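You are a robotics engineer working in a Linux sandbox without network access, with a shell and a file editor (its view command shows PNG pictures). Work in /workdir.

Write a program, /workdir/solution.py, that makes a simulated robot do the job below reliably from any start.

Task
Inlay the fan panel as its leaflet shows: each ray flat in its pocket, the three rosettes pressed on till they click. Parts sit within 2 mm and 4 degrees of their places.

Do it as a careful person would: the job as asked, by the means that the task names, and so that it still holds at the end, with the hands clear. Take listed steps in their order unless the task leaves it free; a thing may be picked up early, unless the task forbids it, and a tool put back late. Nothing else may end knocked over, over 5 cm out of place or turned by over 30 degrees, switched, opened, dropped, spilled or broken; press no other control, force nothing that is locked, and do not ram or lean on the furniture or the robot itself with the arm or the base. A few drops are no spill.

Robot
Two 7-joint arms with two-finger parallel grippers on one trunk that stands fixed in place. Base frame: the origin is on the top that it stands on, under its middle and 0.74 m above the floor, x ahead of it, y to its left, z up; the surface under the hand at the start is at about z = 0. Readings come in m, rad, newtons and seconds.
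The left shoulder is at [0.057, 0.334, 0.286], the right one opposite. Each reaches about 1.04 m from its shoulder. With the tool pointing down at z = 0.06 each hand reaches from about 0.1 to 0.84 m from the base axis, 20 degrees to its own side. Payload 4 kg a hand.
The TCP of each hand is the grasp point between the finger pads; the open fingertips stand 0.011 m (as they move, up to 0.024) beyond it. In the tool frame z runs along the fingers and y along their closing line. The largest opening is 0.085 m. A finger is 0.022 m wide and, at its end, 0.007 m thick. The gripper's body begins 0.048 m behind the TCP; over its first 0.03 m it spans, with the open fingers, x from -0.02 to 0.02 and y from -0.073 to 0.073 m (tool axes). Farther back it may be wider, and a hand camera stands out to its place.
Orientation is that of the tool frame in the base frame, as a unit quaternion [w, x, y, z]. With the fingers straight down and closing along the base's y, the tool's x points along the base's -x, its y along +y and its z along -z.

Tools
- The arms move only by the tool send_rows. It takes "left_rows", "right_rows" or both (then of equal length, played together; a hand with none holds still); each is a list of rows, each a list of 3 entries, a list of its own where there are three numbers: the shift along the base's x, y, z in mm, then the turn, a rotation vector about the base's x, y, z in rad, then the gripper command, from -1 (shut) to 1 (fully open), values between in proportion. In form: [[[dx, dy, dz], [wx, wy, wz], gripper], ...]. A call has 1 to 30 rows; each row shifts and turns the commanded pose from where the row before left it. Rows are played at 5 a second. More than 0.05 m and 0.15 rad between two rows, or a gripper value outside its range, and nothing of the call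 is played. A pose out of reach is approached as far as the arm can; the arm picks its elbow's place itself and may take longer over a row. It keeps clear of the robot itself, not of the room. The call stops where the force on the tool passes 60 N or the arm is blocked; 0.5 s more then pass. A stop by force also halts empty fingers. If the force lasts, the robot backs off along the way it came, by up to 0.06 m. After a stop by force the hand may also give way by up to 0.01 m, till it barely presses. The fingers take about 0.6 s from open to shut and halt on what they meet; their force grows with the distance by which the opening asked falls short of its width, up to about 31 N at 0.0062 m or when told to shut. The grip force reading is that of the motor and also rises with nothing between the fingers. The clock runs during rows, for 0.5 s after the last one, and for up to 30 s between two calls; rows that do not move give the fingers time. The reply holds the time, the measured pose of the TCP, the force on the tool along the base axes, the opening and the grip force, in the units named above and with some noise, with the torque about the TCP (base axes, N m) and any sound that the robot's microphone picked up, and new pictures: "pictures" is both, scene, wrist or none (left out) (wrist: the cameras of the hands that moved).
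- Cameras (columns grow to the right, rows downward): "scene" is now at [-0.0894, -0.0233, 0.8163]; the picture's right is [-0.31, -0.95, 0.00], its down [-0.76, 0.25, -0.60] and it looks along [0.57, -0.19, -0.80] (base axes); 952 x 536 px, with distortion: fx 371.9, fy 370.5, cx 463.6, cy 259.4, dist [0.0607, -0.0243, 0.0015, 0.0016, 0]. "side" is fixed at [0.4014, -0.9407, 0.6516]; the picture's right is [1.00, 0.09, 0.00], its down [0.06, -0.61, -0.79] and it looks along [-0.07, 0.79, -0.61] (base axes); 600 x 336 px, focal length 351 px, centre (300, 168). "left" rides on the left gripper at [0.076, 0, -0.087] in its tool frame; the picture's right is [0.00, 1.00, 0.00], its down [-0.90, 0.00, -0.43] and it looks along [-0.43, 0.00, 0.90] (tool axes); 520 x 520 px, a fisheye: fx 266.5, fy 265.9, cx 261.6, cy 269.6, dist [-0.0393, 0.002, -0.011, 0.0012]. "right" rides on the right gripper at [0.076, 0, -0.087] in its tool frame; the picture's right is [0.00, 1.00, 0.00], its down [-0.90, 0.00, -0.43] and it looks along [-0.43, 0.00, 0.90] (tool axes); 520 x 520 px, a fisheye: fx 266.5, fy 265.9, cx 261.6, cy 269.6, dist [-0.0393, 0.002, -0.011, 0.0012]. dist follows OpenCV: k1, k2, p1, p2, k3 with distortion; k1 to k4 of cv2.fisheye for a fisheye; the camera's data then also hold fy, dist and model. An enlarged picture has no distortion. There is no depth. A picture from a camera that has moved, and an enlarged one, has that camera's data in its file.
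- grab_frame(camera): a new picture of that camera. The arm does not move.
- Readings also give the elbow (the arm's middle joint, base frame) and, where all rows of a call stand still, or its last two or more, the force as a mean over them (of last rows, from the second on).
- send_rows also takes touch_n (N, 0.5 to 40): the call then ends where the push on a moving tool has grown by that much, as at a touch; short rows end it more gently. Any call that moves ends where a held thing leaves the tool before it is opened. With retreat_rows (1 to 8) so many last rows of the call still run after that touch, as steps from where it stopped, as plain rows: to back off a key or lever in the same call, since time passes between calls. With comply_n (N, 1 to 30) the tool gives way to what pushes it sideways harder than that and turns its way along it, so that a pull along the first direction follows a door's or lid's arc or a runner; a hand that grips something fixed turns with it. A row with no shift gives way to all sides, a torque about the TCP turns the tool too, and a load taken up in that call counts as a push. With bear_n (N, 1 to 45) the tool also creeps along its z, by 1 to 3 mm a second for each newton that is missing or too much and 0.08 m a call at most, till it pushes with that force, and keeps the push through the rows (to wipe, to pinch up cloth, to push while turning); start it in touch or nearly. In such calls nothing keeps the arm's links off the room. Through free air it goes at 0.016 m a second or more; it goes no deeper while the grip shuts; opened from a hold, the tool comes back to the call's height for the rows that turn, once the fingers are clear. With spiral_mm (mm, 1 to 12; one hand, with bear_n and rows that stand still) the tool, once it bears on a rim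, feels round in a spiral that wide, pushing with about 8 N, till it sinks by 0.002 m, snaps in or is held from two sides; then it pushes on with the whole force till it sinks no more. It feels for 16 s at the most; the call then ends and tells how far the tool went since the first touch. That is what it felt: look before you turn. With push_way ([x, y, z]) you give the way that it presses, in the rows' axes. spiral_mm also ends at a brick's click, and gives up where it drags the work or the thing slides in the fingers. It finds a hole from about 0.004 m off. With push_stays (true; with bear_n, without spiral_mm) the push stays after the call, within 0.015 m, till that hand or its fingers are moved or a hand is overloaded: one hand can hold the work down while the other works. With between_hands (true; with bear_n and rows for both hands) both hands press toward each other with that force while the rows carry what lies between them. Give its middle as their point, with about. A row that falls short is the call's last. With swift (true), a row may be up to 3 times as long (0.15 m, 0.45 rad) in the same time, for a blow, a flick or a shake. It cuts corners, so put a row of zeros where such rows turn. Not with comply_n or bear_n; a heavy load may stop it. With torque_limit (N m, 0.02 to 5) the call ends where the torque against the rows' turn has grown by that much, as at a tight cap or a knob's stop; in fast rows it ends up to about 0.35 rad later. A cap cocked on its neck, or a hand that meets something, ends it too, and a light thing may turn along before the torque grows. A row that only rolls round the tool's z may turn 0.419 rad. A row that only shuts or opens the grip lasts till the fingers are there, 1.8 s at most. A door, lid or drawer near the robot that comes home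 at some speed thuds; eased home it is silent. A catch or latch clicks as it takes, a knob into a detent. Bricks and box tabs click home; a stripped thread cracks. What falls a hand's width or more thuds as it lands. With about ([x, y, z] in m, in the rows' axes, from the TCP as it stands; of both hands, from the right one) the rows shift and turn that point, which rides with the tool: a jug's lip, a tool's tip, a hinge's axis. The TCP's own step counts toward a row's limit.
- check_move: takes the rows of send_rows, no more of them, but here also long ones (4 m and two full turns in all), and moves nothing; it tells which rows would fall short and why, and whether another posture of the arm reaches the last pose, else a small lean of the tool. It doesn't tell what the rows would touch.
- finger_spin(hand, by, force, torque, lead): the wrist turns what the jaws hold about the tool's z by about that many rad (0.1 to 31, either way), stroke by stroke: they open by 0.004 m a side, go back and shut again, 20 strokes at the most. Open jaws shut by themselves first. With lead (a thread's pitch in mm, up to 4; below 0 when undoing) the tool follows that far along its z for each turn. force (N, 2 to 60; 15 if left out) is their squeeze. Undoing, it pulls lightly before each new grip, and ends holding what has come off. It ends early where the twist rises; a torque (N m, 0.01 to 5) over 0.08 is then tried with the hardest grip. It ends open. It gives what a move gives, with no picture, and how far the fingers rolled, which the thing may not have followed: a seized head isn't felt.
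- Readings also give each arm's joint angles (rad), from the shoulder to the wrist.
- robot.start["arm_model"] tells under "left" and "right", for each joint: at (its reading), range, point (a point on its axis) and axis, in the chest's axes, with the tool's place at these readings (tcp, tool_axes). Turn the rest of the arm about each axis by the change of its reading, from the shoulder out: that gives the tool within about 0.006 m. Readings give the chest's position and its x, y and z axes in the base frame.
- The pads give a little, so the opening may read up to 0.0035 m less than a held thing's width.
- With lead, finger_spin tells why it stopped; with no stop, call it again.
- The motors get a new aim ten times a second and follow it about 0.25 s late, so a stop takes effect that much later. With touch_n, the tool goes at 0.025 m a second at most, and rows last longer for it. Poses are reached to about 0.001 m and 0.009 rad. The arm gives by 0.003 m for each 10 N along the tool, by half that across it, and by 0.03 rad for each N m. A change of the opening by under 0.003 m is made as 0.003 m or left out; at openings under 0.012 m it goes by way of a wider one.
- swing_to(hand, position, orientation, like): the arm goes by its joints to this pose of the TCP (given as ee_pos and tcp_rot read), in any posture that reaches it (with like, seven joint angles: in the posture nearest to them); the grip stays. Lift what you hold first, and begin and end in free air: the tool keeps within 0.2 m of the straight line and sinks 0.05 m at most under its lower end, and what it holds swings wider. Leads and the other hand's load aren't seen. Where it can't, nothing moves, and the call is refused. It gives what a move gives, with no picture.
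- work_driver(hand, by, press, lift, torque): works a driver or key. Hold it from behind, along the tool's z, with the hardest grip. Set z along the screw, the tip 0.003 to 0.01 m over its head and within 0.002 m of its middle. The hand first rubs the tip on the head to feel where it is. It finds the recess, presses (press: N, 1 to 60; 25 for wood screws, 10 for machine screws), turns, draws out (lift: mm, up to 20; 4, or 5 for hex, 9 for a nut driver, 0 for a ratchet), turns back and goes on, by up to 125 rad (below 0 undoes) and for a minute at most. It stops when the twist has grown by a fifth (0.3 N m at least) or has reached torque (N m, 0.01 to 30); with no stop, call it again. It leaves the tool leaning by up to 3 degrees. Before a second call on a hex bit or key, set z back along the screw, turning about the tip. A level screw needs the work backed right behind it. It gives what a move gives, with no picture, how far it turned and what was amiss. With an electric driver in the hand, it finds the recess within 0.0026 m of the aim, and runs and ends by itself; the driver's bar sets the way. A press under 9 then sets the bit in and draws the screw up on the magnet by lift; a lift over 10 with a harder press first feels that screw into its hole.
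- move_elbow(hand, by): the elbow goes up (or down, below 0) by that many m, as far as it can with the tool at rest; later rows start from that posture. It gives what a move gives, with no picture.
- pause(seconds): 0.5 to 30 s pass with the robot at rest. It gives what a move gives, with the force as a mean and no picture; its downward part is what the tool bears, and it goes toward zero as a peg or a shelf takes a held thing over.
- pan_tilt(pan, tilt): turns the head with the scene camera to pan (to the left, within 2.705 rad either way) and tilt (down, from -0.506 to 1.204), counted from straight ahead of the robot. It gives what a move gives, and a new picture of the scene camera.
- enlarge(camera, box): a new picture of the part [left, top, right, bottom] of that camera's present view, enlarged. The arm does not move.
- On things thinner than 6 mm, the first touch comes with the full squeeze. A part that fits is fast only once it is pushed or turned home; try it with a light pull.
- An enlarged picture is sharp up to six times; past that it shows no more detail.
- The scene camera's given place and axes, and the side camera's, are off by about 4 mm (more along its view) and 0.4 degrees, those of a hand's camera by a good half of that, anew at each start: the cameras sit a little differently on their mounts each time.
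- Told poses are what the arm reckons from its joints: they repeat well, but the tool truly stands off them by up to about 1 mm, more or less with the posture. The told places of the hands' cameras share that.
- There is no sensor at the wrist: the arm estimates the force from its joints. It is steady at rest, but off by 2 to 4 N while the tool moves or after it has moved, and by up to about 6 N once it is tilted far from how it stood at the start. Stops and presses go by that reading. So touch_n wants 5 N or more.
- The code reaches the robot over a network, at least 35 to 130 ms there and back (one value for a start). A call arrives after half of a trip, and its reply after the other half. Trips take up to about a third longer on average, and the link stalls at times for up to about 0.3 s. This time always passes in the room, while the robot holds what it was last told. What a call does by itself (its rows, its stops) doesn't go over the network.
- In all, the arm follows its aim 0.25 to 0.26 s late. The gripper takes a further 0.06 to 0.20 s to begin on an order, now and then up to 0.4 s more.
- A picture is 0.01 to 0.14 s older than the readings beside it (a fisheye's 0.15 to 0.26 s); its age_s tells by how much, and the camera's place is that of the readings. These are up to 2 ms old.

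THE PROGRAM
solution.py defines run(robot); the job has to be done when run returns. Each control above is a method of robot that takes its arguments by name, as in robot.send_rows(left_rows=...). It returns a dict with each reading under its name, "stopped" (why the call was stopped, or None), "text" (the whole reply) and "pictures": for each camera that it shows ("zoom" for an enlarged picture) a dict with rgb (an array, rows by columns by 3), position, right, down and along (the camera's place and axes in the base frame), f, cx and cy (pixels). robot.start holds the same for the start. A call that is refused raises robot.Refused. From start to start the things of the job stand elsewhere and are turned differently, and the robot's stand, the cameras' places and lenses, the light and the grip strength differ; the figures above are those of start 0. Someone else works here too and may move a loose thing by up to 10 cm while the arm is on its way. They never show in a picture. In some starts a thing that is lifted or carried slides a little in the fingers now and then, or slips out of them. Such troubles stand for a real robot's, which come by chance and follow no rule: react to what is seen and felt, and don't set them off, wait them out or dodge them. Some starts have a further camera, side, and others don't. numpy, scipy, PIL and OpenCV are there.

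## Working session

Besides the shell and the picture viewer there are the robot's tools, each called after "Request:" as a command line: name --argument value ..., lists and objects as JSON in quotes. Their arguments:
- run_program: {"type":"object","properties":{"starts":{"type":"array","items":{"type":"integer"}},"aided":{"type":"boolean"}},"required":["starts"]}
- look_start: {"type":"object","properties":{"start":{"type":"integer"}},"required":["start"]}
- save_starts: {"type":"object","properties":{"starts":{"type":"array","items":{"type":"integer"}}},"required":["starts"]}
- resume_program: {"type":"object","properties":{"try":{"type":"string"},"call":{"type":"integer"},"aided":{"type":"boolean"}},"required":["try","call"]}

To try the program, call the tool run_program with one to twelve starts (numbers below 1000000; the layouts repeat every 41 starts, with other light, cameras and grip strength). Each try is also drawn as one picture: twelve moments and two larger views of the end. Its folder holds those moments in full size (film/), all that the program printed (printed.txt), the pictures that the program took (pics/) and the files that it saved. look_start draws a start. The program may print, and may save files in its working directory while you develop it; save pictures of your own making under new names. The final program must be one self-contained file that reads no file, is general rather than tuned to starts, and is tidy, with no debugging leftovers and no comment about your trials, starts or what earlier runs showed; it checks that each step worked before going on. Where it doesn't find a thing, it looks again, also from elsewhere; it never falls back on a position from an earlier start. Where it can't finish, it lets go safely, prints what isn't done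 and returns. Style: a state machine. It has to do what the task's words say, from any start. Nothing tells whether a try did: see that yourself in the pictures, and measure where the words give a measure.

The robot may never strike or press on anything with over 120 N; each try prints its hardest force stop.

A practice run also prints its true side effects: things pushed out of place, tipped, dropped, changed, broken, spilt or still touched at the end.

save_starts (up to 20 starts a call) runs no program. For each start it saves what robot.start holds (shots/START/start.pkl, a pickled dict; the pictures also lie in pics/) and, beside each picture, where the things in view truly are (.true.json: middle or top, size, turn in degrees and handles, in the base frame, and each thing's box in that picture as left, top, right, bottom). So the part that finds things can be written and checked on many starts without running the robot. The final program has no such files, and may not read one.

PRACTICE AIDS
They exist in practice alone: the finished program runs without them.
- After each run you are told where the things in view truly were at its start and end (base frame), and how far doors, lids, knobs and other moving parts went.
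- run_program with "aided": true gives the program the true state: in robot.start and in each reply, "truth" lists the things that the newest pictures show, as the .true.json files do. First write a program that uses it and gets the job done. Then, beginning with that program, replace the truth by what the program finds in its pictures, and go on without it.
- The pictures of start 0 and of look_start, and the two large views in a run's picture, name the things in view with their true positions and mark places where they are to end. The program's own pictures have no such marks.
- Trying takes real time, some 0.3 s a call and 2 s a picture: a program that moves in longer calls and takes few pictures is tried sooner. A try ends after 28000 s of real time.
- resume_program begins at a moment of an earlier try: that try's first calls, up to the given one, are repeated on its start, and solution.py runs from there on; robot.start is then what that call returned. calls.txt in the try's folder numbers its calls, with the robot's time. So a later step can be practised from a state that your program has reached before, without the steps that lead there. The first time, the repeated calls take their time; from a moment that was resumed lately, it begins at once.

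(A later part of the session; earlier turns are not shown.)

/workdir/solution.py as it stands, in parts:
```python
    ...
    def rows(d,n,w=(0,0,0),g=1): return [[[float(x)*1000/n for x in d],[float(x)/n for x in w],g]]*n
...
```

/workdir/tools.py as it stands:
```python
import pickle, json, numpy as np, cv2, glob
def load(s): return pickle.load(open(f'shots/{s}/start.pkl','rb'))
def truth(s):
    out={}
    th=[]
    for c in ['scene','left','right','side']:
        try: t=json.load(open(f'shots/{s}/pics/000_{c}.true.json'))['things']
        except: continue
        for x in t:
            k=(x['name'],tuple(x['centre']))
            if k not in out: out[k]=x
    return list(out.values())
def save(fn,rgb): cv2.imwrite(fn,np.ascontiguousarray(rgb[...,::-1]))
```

View /workdir/tmp/a.png

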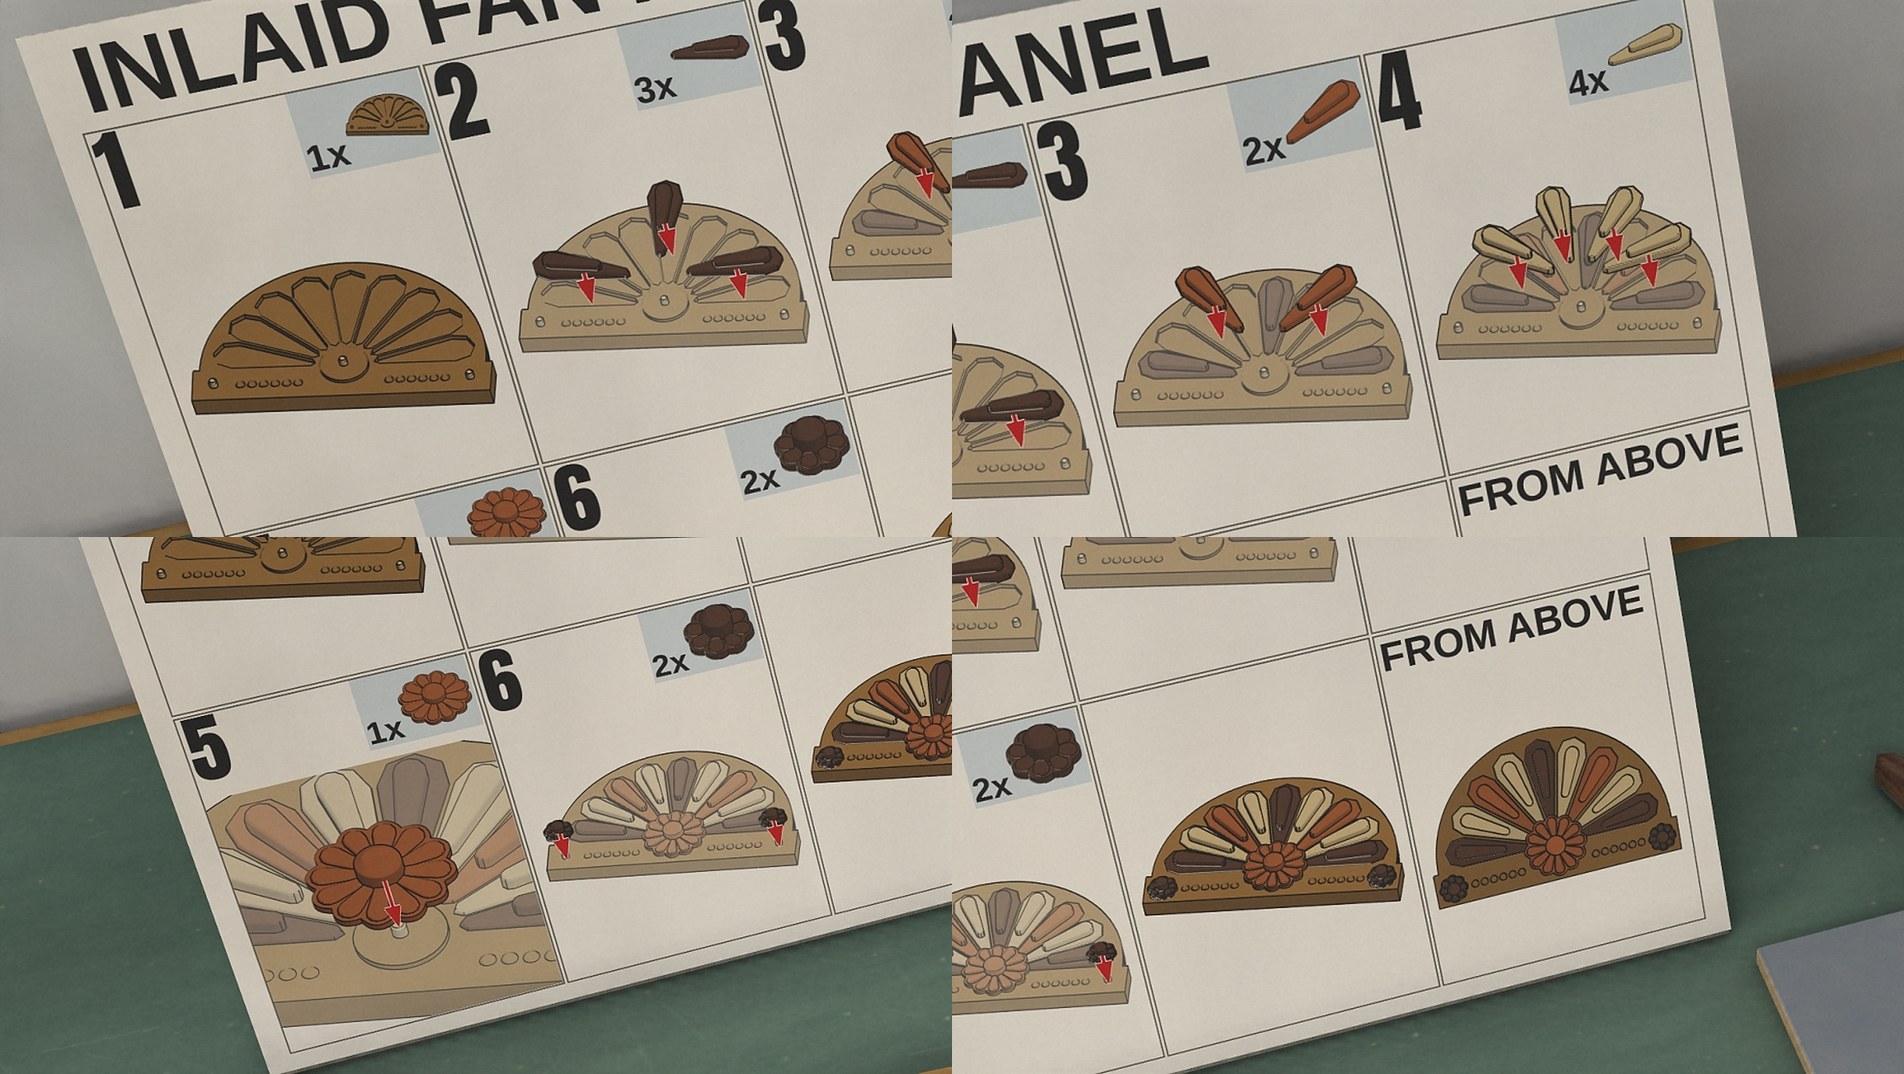

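View /workdir/runs/004_start0/pics/007_zoom.png

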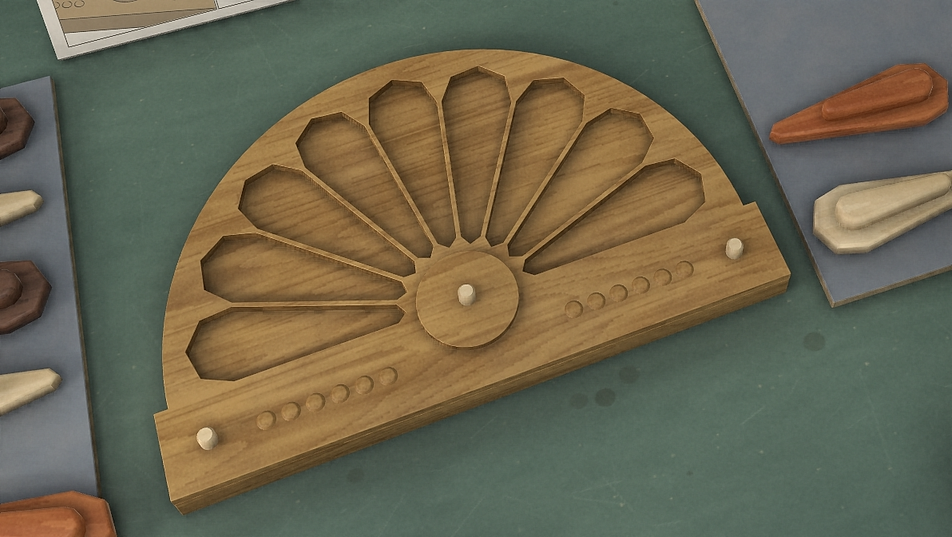

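View /workdir/runs/004_start0/pics/010_zoom.png

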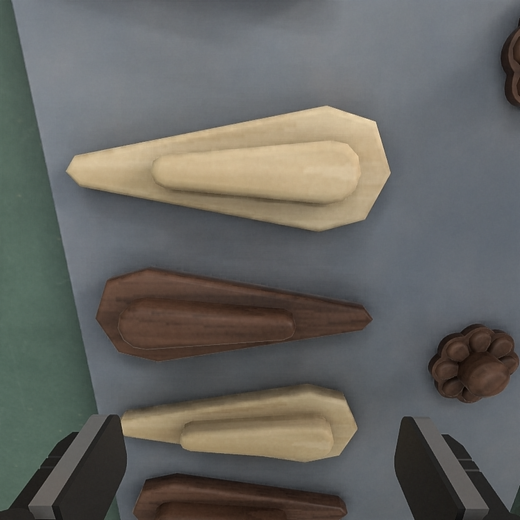

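View /workdir/runs/004_start0/pics/011_zoom.png

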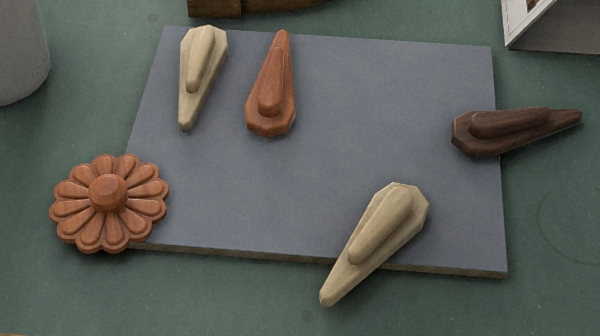

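View /workdir/runs/004_start0/pics/014_zoom.png

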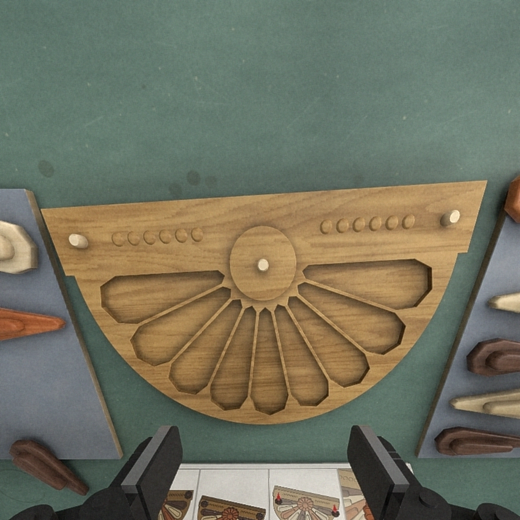

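```bash
cd /workdir; mkdir -p dev; cat > dev/lib0.py <<'E'
import numpy as np, cv2, pickle
from scipy.spatial.transform import Rotation as Rot
R0=np.diag([-1.,1.,-1.])
def rz(a): return Rot.from_rotvec([0,0,a]).as_matrix()
def rv(v): return Rot.from_rotvec(v).as_matrix()
def logr(R): return Rot.from_matrix(R).as_rotvec()
def quat(q): return Rot.from_quat([q[1],q[2],q[3],q[0]]).as_matrix()
LOG=[]
class Hand:
    def __init__(s,robot,name):
        s.robot,s.name=robot,name; s.grip=1.; s.take(robot.start); s.psi=0.
        s.lens=robot.start['pictures'].get(name)
        s.cp,s.cR=s.p.copy(),s.R.copy()
        if s.lens is None: s.lens=robot.grab_frame(camera=name)['pictures'][name]
        c=s.lens; Rc=np.array([c['right'],c['down'],c['along']]).T
        s.mR=s.R.T@Rc; s.mp=s.R.T@(c['position']-s.p)
    def take(s,r):
        s.r=r; s.p=np.array(r[s.name+'_ee_pos']); s.R=quat(r[s.name+'_tcp_rot']); s.width=r[s.name+'_grip_width']; s.F=np.array(r[s.name+'_wrist_force'])
    def send(s,rows,**k):
        for i in range(0,len(rows),30):
            r=s.robot.send_rows(**{s.name+'_rows':rows[i:i+30]},**k); s.take(r)
            if r['stopped']: print('STOP',r['stopped']); break
        return r
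    def go(s,p,psi=None,tilt=(0,0,0),step=0.04,settle=2,grip=None,**k):
        if psi is None: psi=s.psi
        if grip is not None: s.grip=grip
        p=np.array(p,float); n=int(max(np.linalg.norm(p-s.cp)/step,abs(psi-s.psi)/0.13+np.linalg.norm(np.array(tilt)-logr(s.cR@(rz(s.psi)@R0).T))/0.13))+1
        t0=logr(s.cR@(rz(s.psi)@R0).T); rows=[]; Rp=s.cR
        for i in range(1,n+1):
            a=i/n; Rn=rv(t0*(1-a)+np.array(tilt)*a)@rz(s.psi*(1-a)+psi*a)@R0
            rows.append([[float(x) for x in (p-s.cp)/n*1000],[float(x) for x in logr(Rn@Rp.T)],float(s.grip)]); Rp=Rn
        rows+=[[[0,0,0],[0,0,0],float(s.grip)]]*settle
        s.cp,s.cR,s.psi=p,Rp,psi
        r=s.send(rows,**k)
        print(s.name,'go',np.round(p,4),round(psi,3),'err mm',np.round((s.p-p)*1000,1),'rot',np.round(logr(s.R@s.cR.T),4),'q7',r[s.name+'_joint angles'][6],'F',s.F,'w',s.width)
        return r
    def look(s,pts,tag=''):
        c=s.lens; Rc=s.R@s.mR; pc=s.p+s.R@s.mp
        q=(np.array(pts)-pc)@Rc
        xy=q[:,:2]/q[:,2:]; lo,hi=xy.min(0),xy.max(0); m=(lo+hi)/2; h=(hi-lo).max()/2
        K=np.array([[c['f'],0,c['cx']],[0,c['fy'],c['cy']],[0,0,1]])
        uv=cv2.fisheye.distortPoints(xy[None].copy(),K,np.array(c['dist']))[0]
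        box=[int(max(0,uv[:,0].min())),int(max(0,uv[:,1].min())),int(min(519,uv[:,0].max()+1)),int(min(519,uv[:,1].max()+1))]
        r=s.robot.enlarge(camera=s.name,box=box)
        z=r['pictures']['zoom']; LOG.append(dict(tag=tag,hand=s.name,pic=z,p=s.p,R=s.R,box=box,width=s.width,want=(lo,hi)))
        return z
def ring(c,r,z=None):
    a=np.linspace(0,6.283,16); return np.array([c[0]+r*np.cos(a),c[1]+r*np.sin(a),0*a+(c[2] if z is None else z)]).T
def dump(): pickle.dump(LOG,open('log.pkl','wb'))
E
cat > dev/e1.py <<'E'
def run(robot):
    L,Rr=Hand(robot,'left'),Hand(robot,'right')
    Rr.go([0.35,-0.45,0.25])
    def orbit(H,c,r,tag,views):
        for psi,back,z in views:
            psi=np.radians(psi); ax=rz(psi)@np.array([-1,0,0.])
            H.go(np.array([c[0],c[1],z])-ax*back,psi)
            H.look(ring(c,r),tag)
    orbit(L,[0.295,0.24,0.02],0.068,'ray',[(0,0.07,0.09),(0,-0.01,0.07),(-90,-0.0,0.07),(-90,0.07,0.09),(-180,0.07,0.09),(-180,-0.01,0.07),(-270,0.0,0.07),(-270,0.07,0.09)])
    orbit(L,[0.255,0.36,0.02],0.028,'small',[(-270,0.06,0.06),(-180,0.0,0.06),(-180,0.06,0.06),(-90,0.0,0.06),(0,0.0,0.06)])
    L.go([0.35,0.35,0.25],0)
    orbit(Rr,[0.201,-0.472,0.02],0.055,'large',[(-90,0.07,0.08),(-90,0,0.07),(-180,0.0,0.07),(-180,0.07,0.08),(-270,0,0.07)])
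    Rr.go([0.3,-0.3,0.2])
    orbit(Rr,[0.322,-0.054,0.03],0.19,'panel',[(-270,0.06,0.22),(-180,0.06,0.22),(-90,0.06,0.22),(0,0.06,0.22)])
    for c,rad,tag in [([0.36,-0.052,0.03],0.085,'pocket'),([0.255,-0.058,0.035],0.05,'hub'),([0.245,-0.215,0.035],0.04,'peg')]:
        orbit(Rr,c,rad,tag,[(0,0.06,0.1),(-90,0.0,0.08),(-180,0.0,0.08)])
    for x in LOG: print(x['tag'],x['box'],x['want'],x['pic']['f'],x['pic']['cx'],x['pic']['cy'])
    print(Rr.r['text'])
    dump()
E
cat dev/lib0.py dev/e1.py > solution.py
```

```text
(no output)
```

Request:
run_program --starts '[0]'

```text
start 0: the program ran to its end; ended at 101 s after 65 calls; force stops 0; side effects: none; picture: runs/005_start0/film.png
truly, at the start (base frame, m): fan panel middle [0.322, -0.054, 0.021], turned -87.0 degrees; walnut ray middle [0.355, 0.24, 0.021], turned -90.0 degrees; lime ray middle [0.245, -0.333, 0.021], turned 90.0 degrees; cherry ray middle [0.216, 0.217, 0.021], turned -108.0 degrees; lime ray middle [0.415, 0.24, 0.021], turned 90.0 degrees; walnut ray middle [0.528, -0.365, 0.018], turned -157.0 degrees; lime ray middle [0.408, -0.493, 0.021], turned 58.0 degrees; cherry ray middle [0.315, -0.333, 0.021], turned -90.0 degrees; lime ray middle [0.295, 0.24, 0.021], turned 90.0 degrees; walnut ray middle [0.475, 0.24, 0.021], turned -90.0 degrees; large rosette middle [0.201, -0.472, 0.02], turned 111.0 degrees; small rosette middle [0.255, 0.36, 0.02], turned -90.0 degrees; small rosette middle [0.381, 0.357, 0.02], turned 141.0 degrees; fan panel leaflet middle [0.62, -0.05, 0.133], turned -90.0 degrees; ray board middle [0.355, 0.285, 0.005], turned -90.0 degrees; duster middle [0.557, 0.492, 0.018], its own corners [[0.616, 0.549, 0.003], [0.659, 0.472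, 0.007], [0.42, 0.44, 0.001], [0.588, 0.565, 0.009]], 31% lying open
truly, at the end (base frame, m): fan panel middle [0.322, -0.054, 0.021], turned -87.0 degrees; walnut ray middle [0.355, 0.24, 0.021], turned -90.0 degrees; lime ray middle [0.245, -0.333, 0.021], turned 90.0 degrees; cherry ray middle [0.216, 0.217, 0.021], turned -108.0 degrees; lime ray middle [0.415, 0.24, 0.021], turned 90.0 degrees; walnut ray middle [0.528, -0.365, 0.018], turned -157.0 degrees; lime ray middle [0.408, -0.493, 0.021], turned 58.0 degrees; cherry ray middle [0.315, -0.333, 0.021], turned -90.0 degrees; lime ray middle [0.295, 0.24, 0.021], turned 90.0 degrees; walnut ray middle [0.475, 0.24, 0.021], turned -90.0 degrees; large rosette middle [0.201, -0.472, 0.02], turned 111.0 degrees; small rosette middle [0.255, 0.36, 0.02], turned -90.0 degrees; small rosette middle [0.381, 0.357, 0.02], turned 141.0 degrees; rosette board middle [0.355, -0.385, 0.005], turned -90.0 degrees; ray board middle [0.355, 0.285, 0.005], turned -90.0 degrees; fan panel leaflet middle [0.62, -0.05, 0.133], turned -90.0 degrees
72.1 276.5
large [279, 241, 433, 377] (array([ 0.06932029, -0.11765775]), array([0.76959474, 0.44826134])) 674.2 -44.3 126.2
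panel [147, 31, 461, 336] (array([-0.47517236, -1.4074885 ]), array([1.03619805, 0.26033693])) 179.2 135.4 384.2
panel [89, 58, 402, 360] (array([-0.8043831 , -1.07252448]), array([0.61524949, 0.35288112])) 250.2 303.9 392.6
panel [60, 5, 377, 308] (array([-1.14149309, -1.82547968]), array([0.50757049, 0.14876003])) 121.2 259.8 259.8
panel [112, 0, 440, 278] (array([-0.78187414, -2.31432972]), array([1.0279559 , 0.02976611])) 121.2 259.8 259.8
pocket [154, 0, 426, 211] (array([-0.57211385, -2.38324648]), array([ 0.99308007, -0.22978101])) 121.2 259.8 259.8
pocket [44, 103, 295, 361] (array([-1.14449632, -0.81660674]), array([0.12250173, 0.37825661])) 306.9 473.8 363.2
pocket [118, 262, 346, 427] (array([-0.62056687, -0.02780441]), array([0.33799377, 0.68212473])) 467.2 339.9 80.5
hub [210, 6, 384, 151] (array([-0.2616559 , -1.72533328]), array([ 0.66173165, -0.48783527])) 208.4 72.9 446.7
hub [73, 171, 228, 330] (array([-0.88068161, -0.43613265]), array([-0.13041345,  0.24799257])) 628.5 599.8 325.4
hub [161, 319, 300, 412] (array([-0.41330982,  0.19041518]), array([0.15241365, 0.60246172])) 842.7 382.1 -91.2
peg [230, 17, 370, 133] (array([-0.15793274, -1.54743867]), array([ 0.57313552, -0.57781039])) 420.3 137.8 761.6
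peg [85, 188, 208, 316] (array([-0.80369342, -0.35506082]), array([-0.20602458,  0.18842908])) 816.8 687.0 331.6
peg [174, 331, 285, 406] (array([-0.35667326,  0.24124475]), array([0.09367506, 0.5667835 ])) 1078.8 414.1 -190.9
t: 100.7
left_ee_pos: [0.3448, 0.1716, 0.2834]
left_tcp_rot: [0.006, 0.911, -0.412, 0.002]
left_wrist_force: [0.7, 0.4, -0.4]
left_mean force: [0.7, 0.33, -0.42]
left_wrist_torque: [-0.17, 0.15, 0.03]
left_grip_width: 0.0853
left_gripper_force: 0.1
left_joint angles: [-0.33, 0.15, -0.929, 1.843, 0.117, 1.204, 0.216]
left_elbow: [0.1122, 0.3558, 0.7031]
right_ee_pos: [0.3127, -0.2371, 0.0751]
right_tcp_rot: [0.0, 1.0, 0.003, -0.002]
right_wrist_force: [0.6, 0.2, 2.1]
right_mean force: [0.38, 0.05, 2.13]
right_wrist_torque: [-0.09, 0.05, 0.05]
right_grip_width: 0.0853
right_gripper_force: 0.0
right_joint angles: [-0.524, 0.894, -1.368, 2.361, 1.157, 0.981, -1.632]
right_elbow: [0.3351, -0.5009, 0.554]
right joints allow a turn about the tool's z of: [4.189, -5.061]
chest position: [0.0, 0.0001, 0.2858]
chest axes: [[1.0, 0.0, 0.0], [0.0, 1.0, 0.0], [0.0, 0.0, 1.0]]
head pan, tilt: [-0.319, 0.934]
```

```bash
cd /workdir; ls runs/005_start0; head -34 runs/005_start0/printed.txt
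```

```text
calls.txt
film
film.png
log.pkl
pics
printed.txt
solution.py
right go [ 0.35 -0.45  0.25] 0.0 err mm [-0.6 -0.2 -0.1] rot [0. 0. 0.] q7 3.061 F [ 2.1 -0.3  2.5] w 0.0853
left go [0.365 0.24  0.09 ] 0.0 err mm [-0.7 -0.4 -0.3] rot [0. 0. 0.] q7 2.086 F [-1.5 -0.6  0.2] w 0.0853
left go [0.285 0.24  0.07 ] 0.0 err mm [-0.6  0.   0.2] rot [0. 0. 0.] q7 1.838 F [1.  0.8 2. ] w 0.0853
left go [0.295 0.24  0.07 ] -1.571 err mm [-0.5  0.2 -0.6] rot [-0.0014  0.0014  0.0014] q7 3.044 F [ 1.2 -0.9  1.3] w 0.0853
left go [0.295 0.17  0.09 ] -1.571 err mm [-0.2 -0.4 -0.5] rot [0.     0.     0.0014] q7 2.927 F [0.5 0.4 0.8] w 0.0853
left go [0.225 0.24  0.09 ] -3.142 err mm [ 30.6 -32.2  -0.3] rot [ 0.     -0.002   0.7276] q7 3.061 F [0.6 0.1 0.6] w 0.0853
left go [0.305 0.24  0.07 ] -3.142 err mm [-48.1 -32.6  19.8] rot [ 0.002  -0.0041  0.7302] q7 3.065 F [-0.2 -0.8  0.6] w 0.0853
left go [0.295 0.24  0.07 ] -4.712 err mm [-40.6 -32.7  19.6] rot [-0.016  -0.0053  2.2902] q7 3.054 F [ 0.3 -1.9  3. ] w 0.0853
left go [0.295 0.31  0.09 ] -4.712 err mm [-41.9 -79.6   6.4] rot [-0.0178 -0.0036  2.292 ] q7 3.061 F [-0.3 -0.2  1.3] w 0.0853
left go [0.255 0.42  0.06 ] -4.712 err mm [  -5.  -178.3   32.7] rot [-0.0142 -0.0036  2.2921] q7 3.061 F [1.6 0.2 0.4] w 0.0853
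left go [0.255 0.36  0.06 ] -3.142 err mm [  -4.5 -178.7   32.7] rot [ 0.005  -0.0076  2.294 ] q7 1.721 F [ 1.1 -0.1  1.5] w 0.0853
left go [0.195 0.36  0.06 ] -3.142 err mm [  -3.4 -179.    34.1] rot [ 0.0126 -0.0126  2.2903] q7 1.792 F [ 0.2  2.2 -0.3] w 0.0853
left go [0.255 0.36  0.06 ] -1.571 err mm [  -4.9 -178.4   33.2] rot [0.0053 0.0053 2.2921] q7 0.777 F [0.4 2.2 3. ] w 0.0853
left go [0.255 0.36  0.06 ] 0.0 err mm [  -5.3 -178.    32.8] rot [-0.005   0.0151  2.2939] q7 -0.342 F [ 1.3 -0.2  0.9] w 0.0853
left go [0.35 0.35 0.25] 0 err mm [  -5.2 -178.6   33.4] rot [-0.0075  0.0151  2.2921] q7 0.215 F [ 0.7  0.4 -0.4] w 0.0853
right go [ 0.201 -0.542  0.08 ] -1.571 err mm [-1.  -0.1  0.3] rot [-0.0028 -0.      0.0014] q7 1.812 F [0.8 0.3 0.6] w 0.0853
right go [ 0.201 -0.472  0.07 ] -1.571 err mm [ -0.3 -22.4   3.1] rot [-0.0028 -0.      0.0028] q7 1.48 F [ 1.  -0.6  1.2] w 0.0853
right go [ 0.201 -0.472  0.07 ] -3.142 err mm [ -0.3 -22.2   3.2] rot [-0.     0.004  0.004] q7 -0.038 F [ 1.1 -0.6  0.2] w 0.0853
right go [ 0.131 -0.472  0.08 ] -3.142 err mm [ 66.4 -22.7  -6. ] rot [0.002 0.004 0.004] q7 -0.279 F [ 1.7 -1.3  0.9] w 0.0853
right go [ 0.201 -0.472  0.07 ] -4.712 err mm [ 66.9 -23.3  -6.3] rot [-0.      0.0028  0.0028] q7 -1.597 F [0.6 0.7 1. ] w 0.0853
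right go [ 0.3 -0.3  0.2] -4.712 err mm [ 66.6 -22.2  -6.4] rot [-0.      0.0028  0.0028] q7 -1.885 F [-0.7  0.   1.3] w 0.0853
right go [0.322 0.006 0.22 ] -4.712 err mm [ 67.4 -22.8  -6.8] rot [-0.      0.0028  0.0028] q7 -2.721 F [ 1.5 -1.8  1.1] w 0.0853
right go [ 0.262 -0.054  0.22 ] -3.142 err mm [ 67.5 -23.1  -6.6] rot [-0.002 -0.002  0.004] q7 -1.431 F [ 1.5 -0.8  1.6] w 0.0853
right go [ 0.322 -0.114  0.22 ] -1.571 err mm [ 67.5 -22.7  -6.1] rot [0.0028 0.     0.0028] q7 0.026 F [0.4 0.5 0.2] w 0.0853
right go [ 0.382 -0.054  0.22 ] 0.0 err mm [ 67.4 -23.2  -6.4] rot [ 0.     0.004 -0.002] q7 1.625 F [0.  0.  0.4] w 0.0853
right go [ 0.42  -0.052  0.1  ] 0.0 err mm [ 67.2 -22.4  -6.2] rot [ 0.     0.002 -0.002] q7 1.651 F [-0.1 -1.4  2.4] w 0.0853
right go [ 0.36  -0.052  0.08 ] -1.571 err mm [ 67.2 -23.   -5.9] rot [-0.0042  0.0014 -0.    ] q7 -0.056 F [1.2 0.1 2.3] w 0.0853
right go [ 0.36  -0.052  0.08 ] -3.142 err mm [ 67.5 -23.2  -5.9] rot [-0.     0.004  0.002] q7 -1.517 F [ 0.5 -0.1  1.5] w 0.0853
right go [ 0.315 -0.058  0.1  ] 0.0 err mm [ 67.3 -21.9  -6.1] rot [0.002 0.004 0.004] q7 1.328 F [ 1.  -1.8  1.8] w 0.0853
right go [ 0.255 -0.058  0.08 ] -1.571 err mm [ 67.3 -21.5  -5.5] rot [ 0.0028 -0.0028  0.0057] q7 -0.38 F [ 0.2 -1.3  0.6] w 0.0853
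right go [ 0.255 -0.058  0.08 ] -3.142 err mm [ 67.4 -21.9  -4.8] rot [-0.002 -0.002 -0.   ] q7 -1.82 F [-0.3 -1.8  0.2] w 0.0853
right go [ 0.305 -0.215  0.1  ] 0.0 err mm [ 67.8 -22.4  -5.3] rot [-0.002  0.006  0.006] q7 1.484 F [-0.8 -0.9  0.7] w 0.0853
right go [ 0.245 -0.215  0.08 ] -1.571 err mm [ 67.7 -22.5  -5.1] rot [-0.0028 -0.      0.0028] q7 -0.213 F [ 1.4 -1.8 -0.4] w 0.0853
right go [ 0.245 -0.215  0.08 ] -3.142 err mm [ 67.7 -22.1  -4.9] rot [-0.     0.004  0.006] q7 -1.632 F [0.6 0.2 2.1] w 0.0853
```

```bash
cd /workdir; cat >> tools.py <<'E'
def sheet(ims,cols,fn,size=None,labels=None):
    ims=[np.ascontiguousarray(cv2.resize(i,size,interpolation=cv2.INTER_AREA) if size else i).copy() for i in ims]
    for k,i in enumerate(ims):
        cv2.putText(i,str(labels[k] if labels else k),(4,18),0,0.55,(255,255,0),2)
    while len(ims)%cols: ims.append(ims[0]*0)
    save(fn,np.vstack([np.hstack(ims[i:i+cols]) for i in range(0,len(ims),cols)]))
E
python3 -c "
from tools import *
L=pickle.load(open('runs/005_start0/log.pkl','rb'))
k=[0,1,2,3,13,14,15,16]
sheet([L[i]['pic']['rgb'] for i in k],4,'tmp/a.png',labels=k,size=(450,450))
"
cat > dev/e2.py <<'E'
def run(robot):
    L,Rr=Hand(robot,'left'),Hand(robot,'right')
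    import time
    def chk(H,p,psi):
        t=time.time()
        r=robot.check_move(**{H.name+'_rows':[[[float(x) for x in (np.array(p)-H.p)*1000],[0,0,float(psi)],1]]})
        print(H.name,p,psi,time.time()-t,{k:v for k,v in r.items() if k not in robot.start or k in('text','stopped')})
    chk(L,[0.3,0.1,0.05],0)
    chk(L,[0.185,0.34,0.03],0)
    chk(L,[0.3,0.1,0.05],-3.0)
    chk(L,[0.3,0.1,0.05],5.5)
    chk(Rr,[0.185,0.34,0.03],-1.57)
    chk(Rr,[0.1,0.03,0.04],0)
    chk(Rr,[0.1,0.03,0.04],-3.14)
    r=robot.enlarge(camera='side',box=[100,0,340,180])
    robot.pan_tilt(pan=0,tilt=1.2)
    Rr.go([0.4,-0.15,0.3],-1.57,tilt=(0,1.0,0),pictures='wrist')
E
cat dev/lib0.py dev/e2.py > solution.py
```

```text
(no output)
```

View /workdir/tmp/a.png

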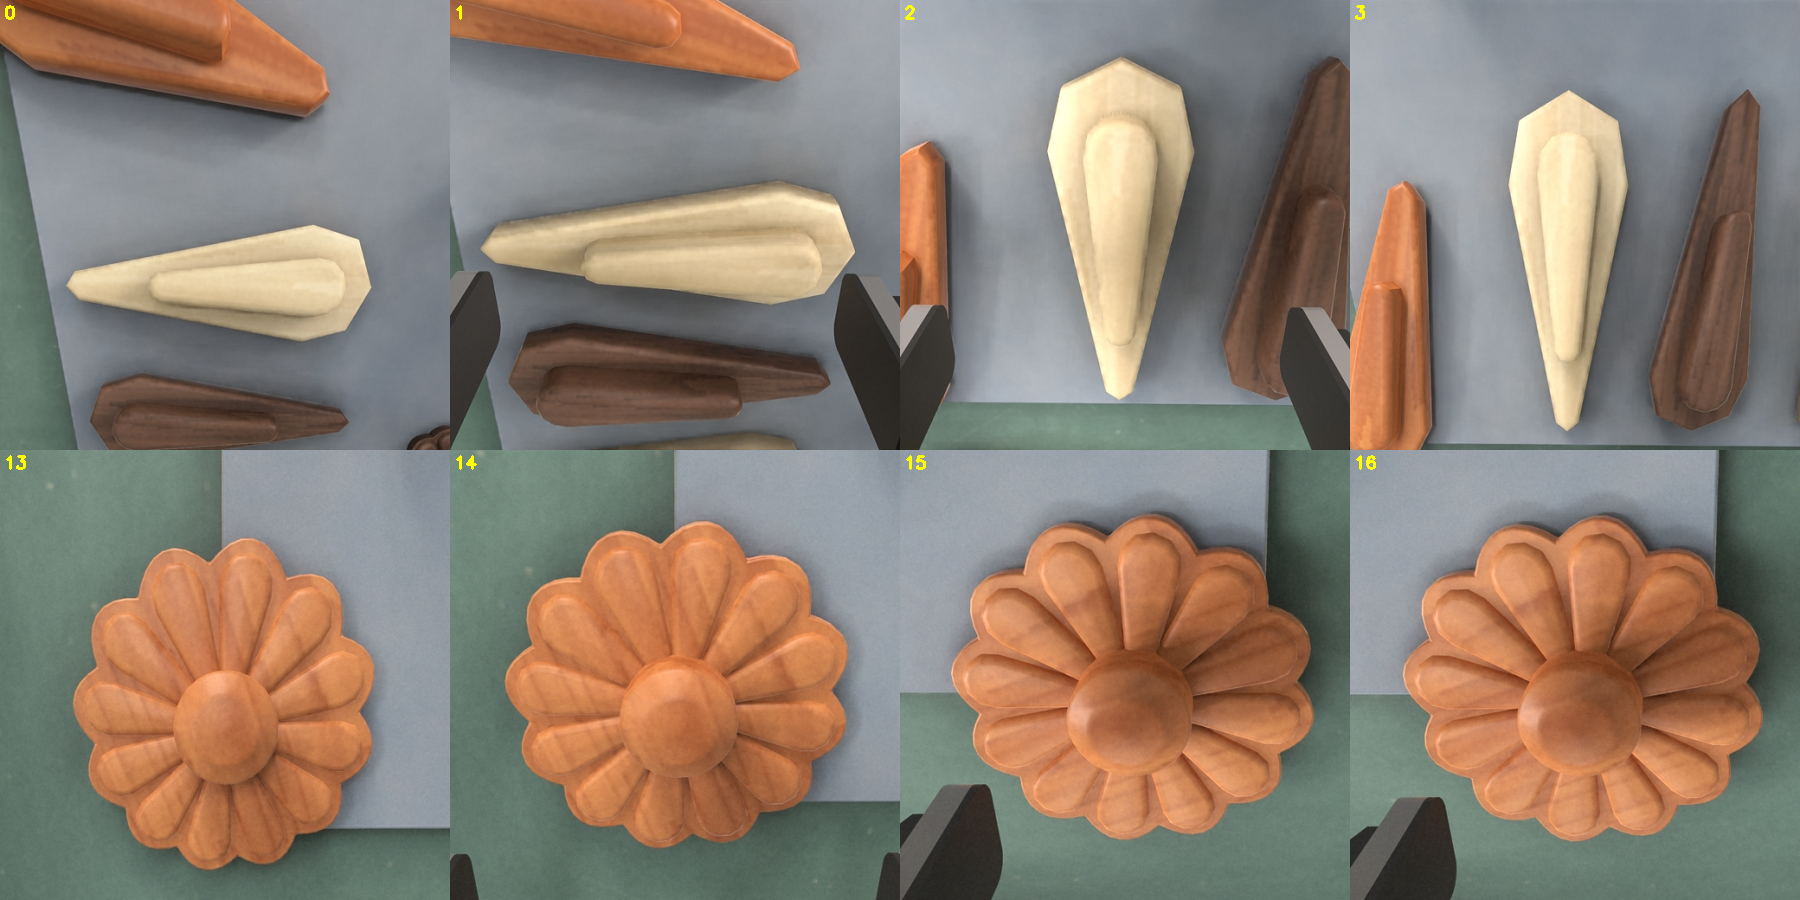

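Request:
run_program --starts '[0]'

```text
start 0: the program ran to its end; ended at 6 s after 10 calls; force stops 0; side effects: none; picture: runs/006_start0/film.png
truly, at the start (base frame, m): fan panel middle [0.322, -0.054, 0.021], turned -87.0 degrees; walnut ray middle [0.355, 0.24, 0.021], turned -90.0 degrees; lime ray middle [0.245, -0.333, 0.021], turned 90.0 degrees; cherry ray middle [0.216, 0.217, 0.021], turned -108.0 degrees; lime ray middle [0.415, 0.24, 0.021], turned 90.0 degrees; walnut ray middle [0.528, -0.365, 0.018], turned -157.0 degrees; lime ray middle [0.408, -0.493, 0.021], turned 58.0 degrees; cherry ray middle [0.315, -0.333, 0.021], turned -90.0 degrees; lime ray middle [0.295, 0.24, 0.021], turned 90.0 degrees; walnut ray middle [0.475, 0.24, 0.021], turned -90.0 degrees; large rosette middle [0.201, -0.472, 0.02], turned 111.0 degrees; small rosette middle [0.255, 0.36, 0.02], turned -90.0 degrees; small rosette middle [0.381, 0.357, 0.02], turned 141.0 degrees; fan panel leaflet middle [0.62, -0.05, 0.133], turned -90.0 degrees; ray board middle [0.355, 0.285, 0.005], turned -90.0 degrees; duster middle [0.557, 0.492, 0.018], its own corners [[0.616, 0.549, 0.003], [0.659, 0.472, 0.007], [0.42, 0.44, 0.001], [0.588, 0.565, 0.009]], 31% lying open
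truly, at the end (base frame, m): fan panel middle [0.322, -0.054, 0.021], turned -87.0 degrees; walnut ray middle [0.355, 0.24, 0.021], turned -90.0 degrees; lime ray middle [0.245, -0.333, 0.021], turned 90.0 degrees; cherry ray middle [0.216, 0.217, 0.021], turned -108.0 degrees; lime ray middle [0.415, 0.24, 0.021], turned 90.0 degrees; walnut ray middle [0.528, -0.365, 0.018], turned -157.0 degrees; lime ray middle [0.408, -0.493, 0.021], turned 58.0 degrees; cherry ray middle [0.315, -0.333, 0.021], turned -90.0 degrees; lime ray middle [0.295, 0.24, 0.021], turned 90.0 degrees; walnut ray middle [0.475, 0.24, 0.021], turned -90.0 degrees; large rosette middle [0.201, -0.472, 0.02], turned 111.0 degrees; small rosette middle [0.255, 0.36, 0.02], turned -90.0 degrees; small rosette middle [0.381, 0.357, 0.02], turned 141.0 degrees; ray board middle [0.355, 0.285, 0.005], turned -90.0 degrees; fan panel leaflet middle [0.62, -0.05, 0.133], turned -90.0 degrees; duster middle [0.557, 0.492, 0.018], its own corners [[0.616, 0.549, 0.003], [0.659, 0.472, 0.007], [0.42, 0.44, 0.001], [0.588, 0.565, 0.009]], 31% lying open
left [0.3, 0.1, 0.05] 0 0.13954830169677734 {'stopped': None, 'text': 'every row is in reach', 'every row is in reach': ''}
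left [0.185, 0.34, 0.03] 0 0.21151399612426758 {'stopped': None, 'text': 'left hand would fall short: row 1 (row 1: joint 4 at its end (1 is at the shoulder); short by 0.104 m and 0.0 rad; no clear posture reaches the last pose from here; it does with the tool turned by [-0.367, 0.367, 0.0] rad about the base axes)', 'left hand would fall short': 'row 1 (row 1: joint 4 at its end (1 is at the shoulder); short by 0.104 m and 0.0 rad; no clear posture reaches the last pose from here; it does with the tool turned by [-0.367, 0.367, 0.0] rad about the base axes)'}
left [0.3, 0.1, 0.05] -3.0 0.3133065700531006 {'stopped': None, 'text': 'left hand would fall short: row 1 (row 1: joint 6, 7 at its end (1 is at the shoulder); short by 0.126 m and 1.1 rad; another posture of the arm reaches the last pose)', 'left hand would fall short': 'row 1 (row 1: joint 6, 7 at its end (1 is at the shoulder); short by 0.126 m and 1.1 rad; another posture of the arm reaches the last pose)'}
left [0.3, 0.1, 0.05] 5.5 0.1303703784942627 {'stopped': None, 'text': 'every row is in reach', 'every row is in reach': ''}
right [0.185, 0.34, 0.03] -1.57 0.4407620429992676 {'stopped': None, 'text': "right hand would fall short: row 1 (row 1: the arm would meet the robot's body; short by 0.021 m and 0.052 rad; no clear posture reaches the last pose from here; it does with the tool turned by [0.192, 0.192, 0.0] rad about the base axes)", 'right hand would fall short': "row 1 (row 1: the arm would meet the robot's body; short by 0.021 m and 0.052 rad; no clear posture reaches the last pose from here; it does with the tool turned by [0.192, 0.192, 0.0] rad about the base axes)"}
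right [0.1, 0.03, 0.04] 0 0.12303805351257324 {'stopped': None, 'text': 'every row is in reach', 'every row is in reach': ''}
right [0.1, 0.03, 0.04] -3.14 0.1575305461883545 {'stopped': None, 'text': 'every row is in reach', 'every row is in reach': ''}
right go [ 0.4  -0.15  0.3 ] -1.57 err mm [11.   6.2  9.3] rot [ 0.2991 -0.2464  0.2356] q7 1.333 F [-1.4 -2.8  0.3] w 0.0853
```

```bash
cd /workdir; ls runs/006_start0/pics; python3 -c "
from tools import *
d='runs/006_start0/pics/'
fs=sorted(glob.glob(d+'*.png'))[4:]
print(fs)
sheet([cv2.imread(f)[...,::-1] for f in fs]+[load(30)['pictures']['side']['rgb']],2,'tmp/a.png',size=(700,394))
ims=[]
for s in list(range(41))+[41,42,82,123]:
    st=load(s); c=st['pictures']['scene']; t=[x for x in truth(s) if 'leaflet' in x['name']]
    if not t: print(s,'none'); continue
    t=t[0]; cx,cy,_=t['centre']
    u,v=np.meshgrid(np.linspace(0.0,-0.21,160),np.linspace(0.5,0.03,110))
    P=np.stack([cx-0.096+v*0.16,cy+u,v*0.265],-1)
    R=np.array([c['right'],c['down'],c['along']]); q=(P-c['position'])@R.T
    K=np.array([[c['f'],0,c['cx']],[0,c['fy'],c['cy']],[0,0,1]])
    uv=cv2.projectPoints(q.reshape(-1,3),np.zeros(3),np.zeros(3),K,c['dist'])[0].reshape(110,160,2).astype('f')
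    ims.append(cv2.remap(c['rgb'],uv[...,0],uv[...,1],cv2.INTER_CUBIC))
sheet(ims,9,'tmp/b.png')
print([s for s in list(range(45))+[82,83,123] if 'side' not in load(s)['pictures']])
"
```

```text
000_left.json
000_left.png
000_right.json
000_right.png
000_scene.json
000_scene.png
000_side.json
000_side.png
008_zoom.json
008_zoom.png
009_scene.json
009_scene.png
010_right.json
010_right.png
['runs/006_start0/pics/008_zoom.png', 'runs/006_start0/pics/009_scene.png', 'runs/006_start0/pics/010_right.png']
26 none
[]
```

View /workdir/tmp/a.png

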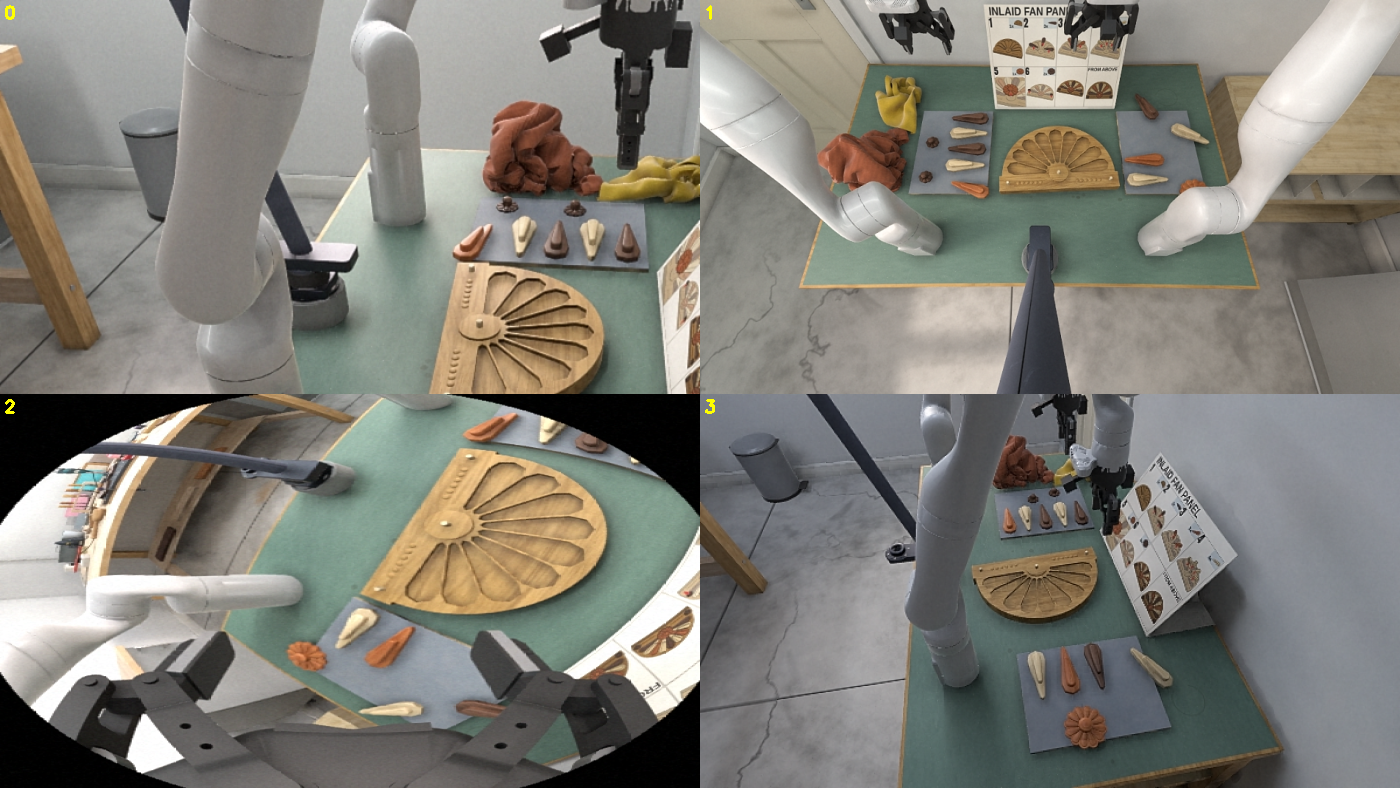

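View /workdir/tmp/b.png

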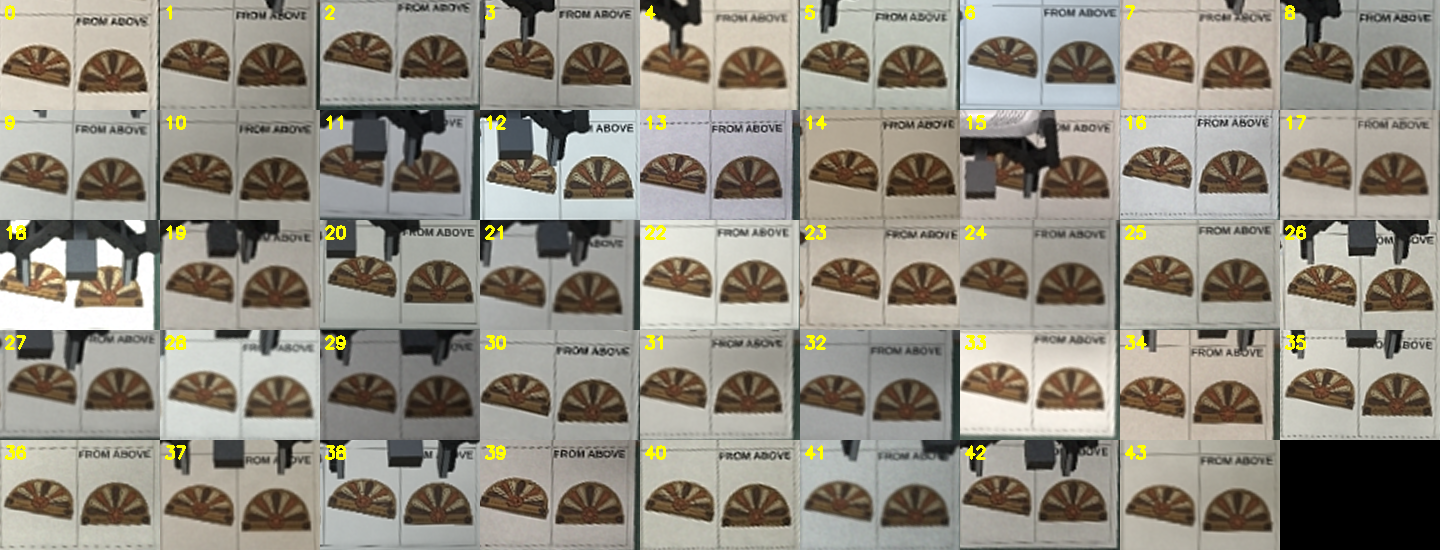

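```bash
cd /workdir; cat > dev/e3.py <<'E'
def run(robot):
    L,Rr=Hand(robot,'left'),Hand(robot,'right')
    Rr.go([0.4,-0.4,0.25],-0.5)
    def orbit(H,c,r,tag,views):
        for psi,back,z in views:
            psi=np.radians(psi); ax=rz(psi)@np.array([-1,0,0.])
            H.go(np.array([c[0],c[1],z])-ax*back,psi)
            H.look(ring(c,r),tag)
    orbit(L,[0.415,0.24,0.02],0.066,'ray',[(0,0.07,0.09),(0,-0.02,0.06),(45,0,0.06),(90,-0.0,0.07),(90,0.07,0.09),(135,0,0.06),(180,0.04,0.09),(180,-0.02,0.06),(270,0.0,0.07),(270,0.07,0.09)])
    orbit(L,[0.381,0.357,0.02],0.026,'small',[(270,0.06,0.06),(270,-0.02,0.05),(180,0.0,0.055),(180,0.04,0.055),(90,-0.02,0.05),(0,0.0,0.055),(0,0.06,0.05)])
    def show(H,tag,psis):
        H.go([0.33,0.12,0.3])
        for psi,t in psis:
            H.go([0.22,0.05,0.36],psi,tilt=(0,t,0))
            q=None
            r=robot.grab_frame(camera='scene'); c=r['pictures']['scene']
            Rc=np.array([c['right'],c['down'],c['along']]); q=Rc@(H.p+H.R[:,2]*0.015-c['position']); u=q[:2]/q[2]*c['f']+[c['cx'],c['cy']]
            z=robot.enlarge(camera='scene',box=[int(u[0]-80),int(u[1]-45),int(u[0]+80),int(u[1]+45)])['pictures']['zoom']
            LOG.append(dict(tag=tag,hand='scene',pic=z,p=H.p,R=H.R))
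        H.go([0.33,0.12,0.3])
    def pick(H,p,psi,tag,r):
        H.go([p[0],p[1],0.1],psi,grip=-0.1)
        H.go(p,step=0.02)
        H.look(ring([p[0],p[1],0.02],r),tag+'open')
        H.go(p,grip=-1,settle=4)
        H.look(ring([p[0],p[1],0.02],r),tag+'shut')
        H.go([p[0],p[1],p[2]+0.03],step=0.01)
        H.look(ring([p[0],p[1],0.05],r),tag+'lift')
    def back(H,p,psi):
        H.go([p[0],p[1],0.1],psi); H.go(np.array(p)+[0,0,0.001],step=0.01); H.go(H.cp,grip=-0.1,settle=4); H.go([p[0],p[1],0.1])
    p=[0.381,0.357,0.042]; pick(L,p,0,'small',0.03); show(L,'smallshow',[(1.57,0.6),(1.57,1.3)]); back(L,p,0)
    p=[0.415,0.255,0.042]; pick(L,p,1.571,'ray',0.07); show(L,'rayshow',[(1.57,0.6),(3.14,0.6),(1.57,1.3)]); back(L,p,1.571)
    L.go([0.4,0.35,0.25],0)
    orbit(Rr,[0.322,-0.054,0.03],0.15,'panel',[(0,0.04,0.25),(-90,0.04,0.25),(-180,0.0,0.25),(-270,0.04,0.25)])
    for c,rad,tag in [([0.36,-0.052,0.03],0.08,'pocket'),([0.255,-0.058,0.035],0.045,'hub'),([0.24,0.1,0.035],0.03,'peg')]:
        orbit(Rr,c,rad,tag,[(-270,0.0,0.08),(-180,0.0,0.08),(-90,0.05,0.1),(-90,-0.02,0.07),(0,0.0,0.08)])
    dump()
E
cat dev/lib0.py dev/e3.py > solution.py
```

```text
(no output)
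```

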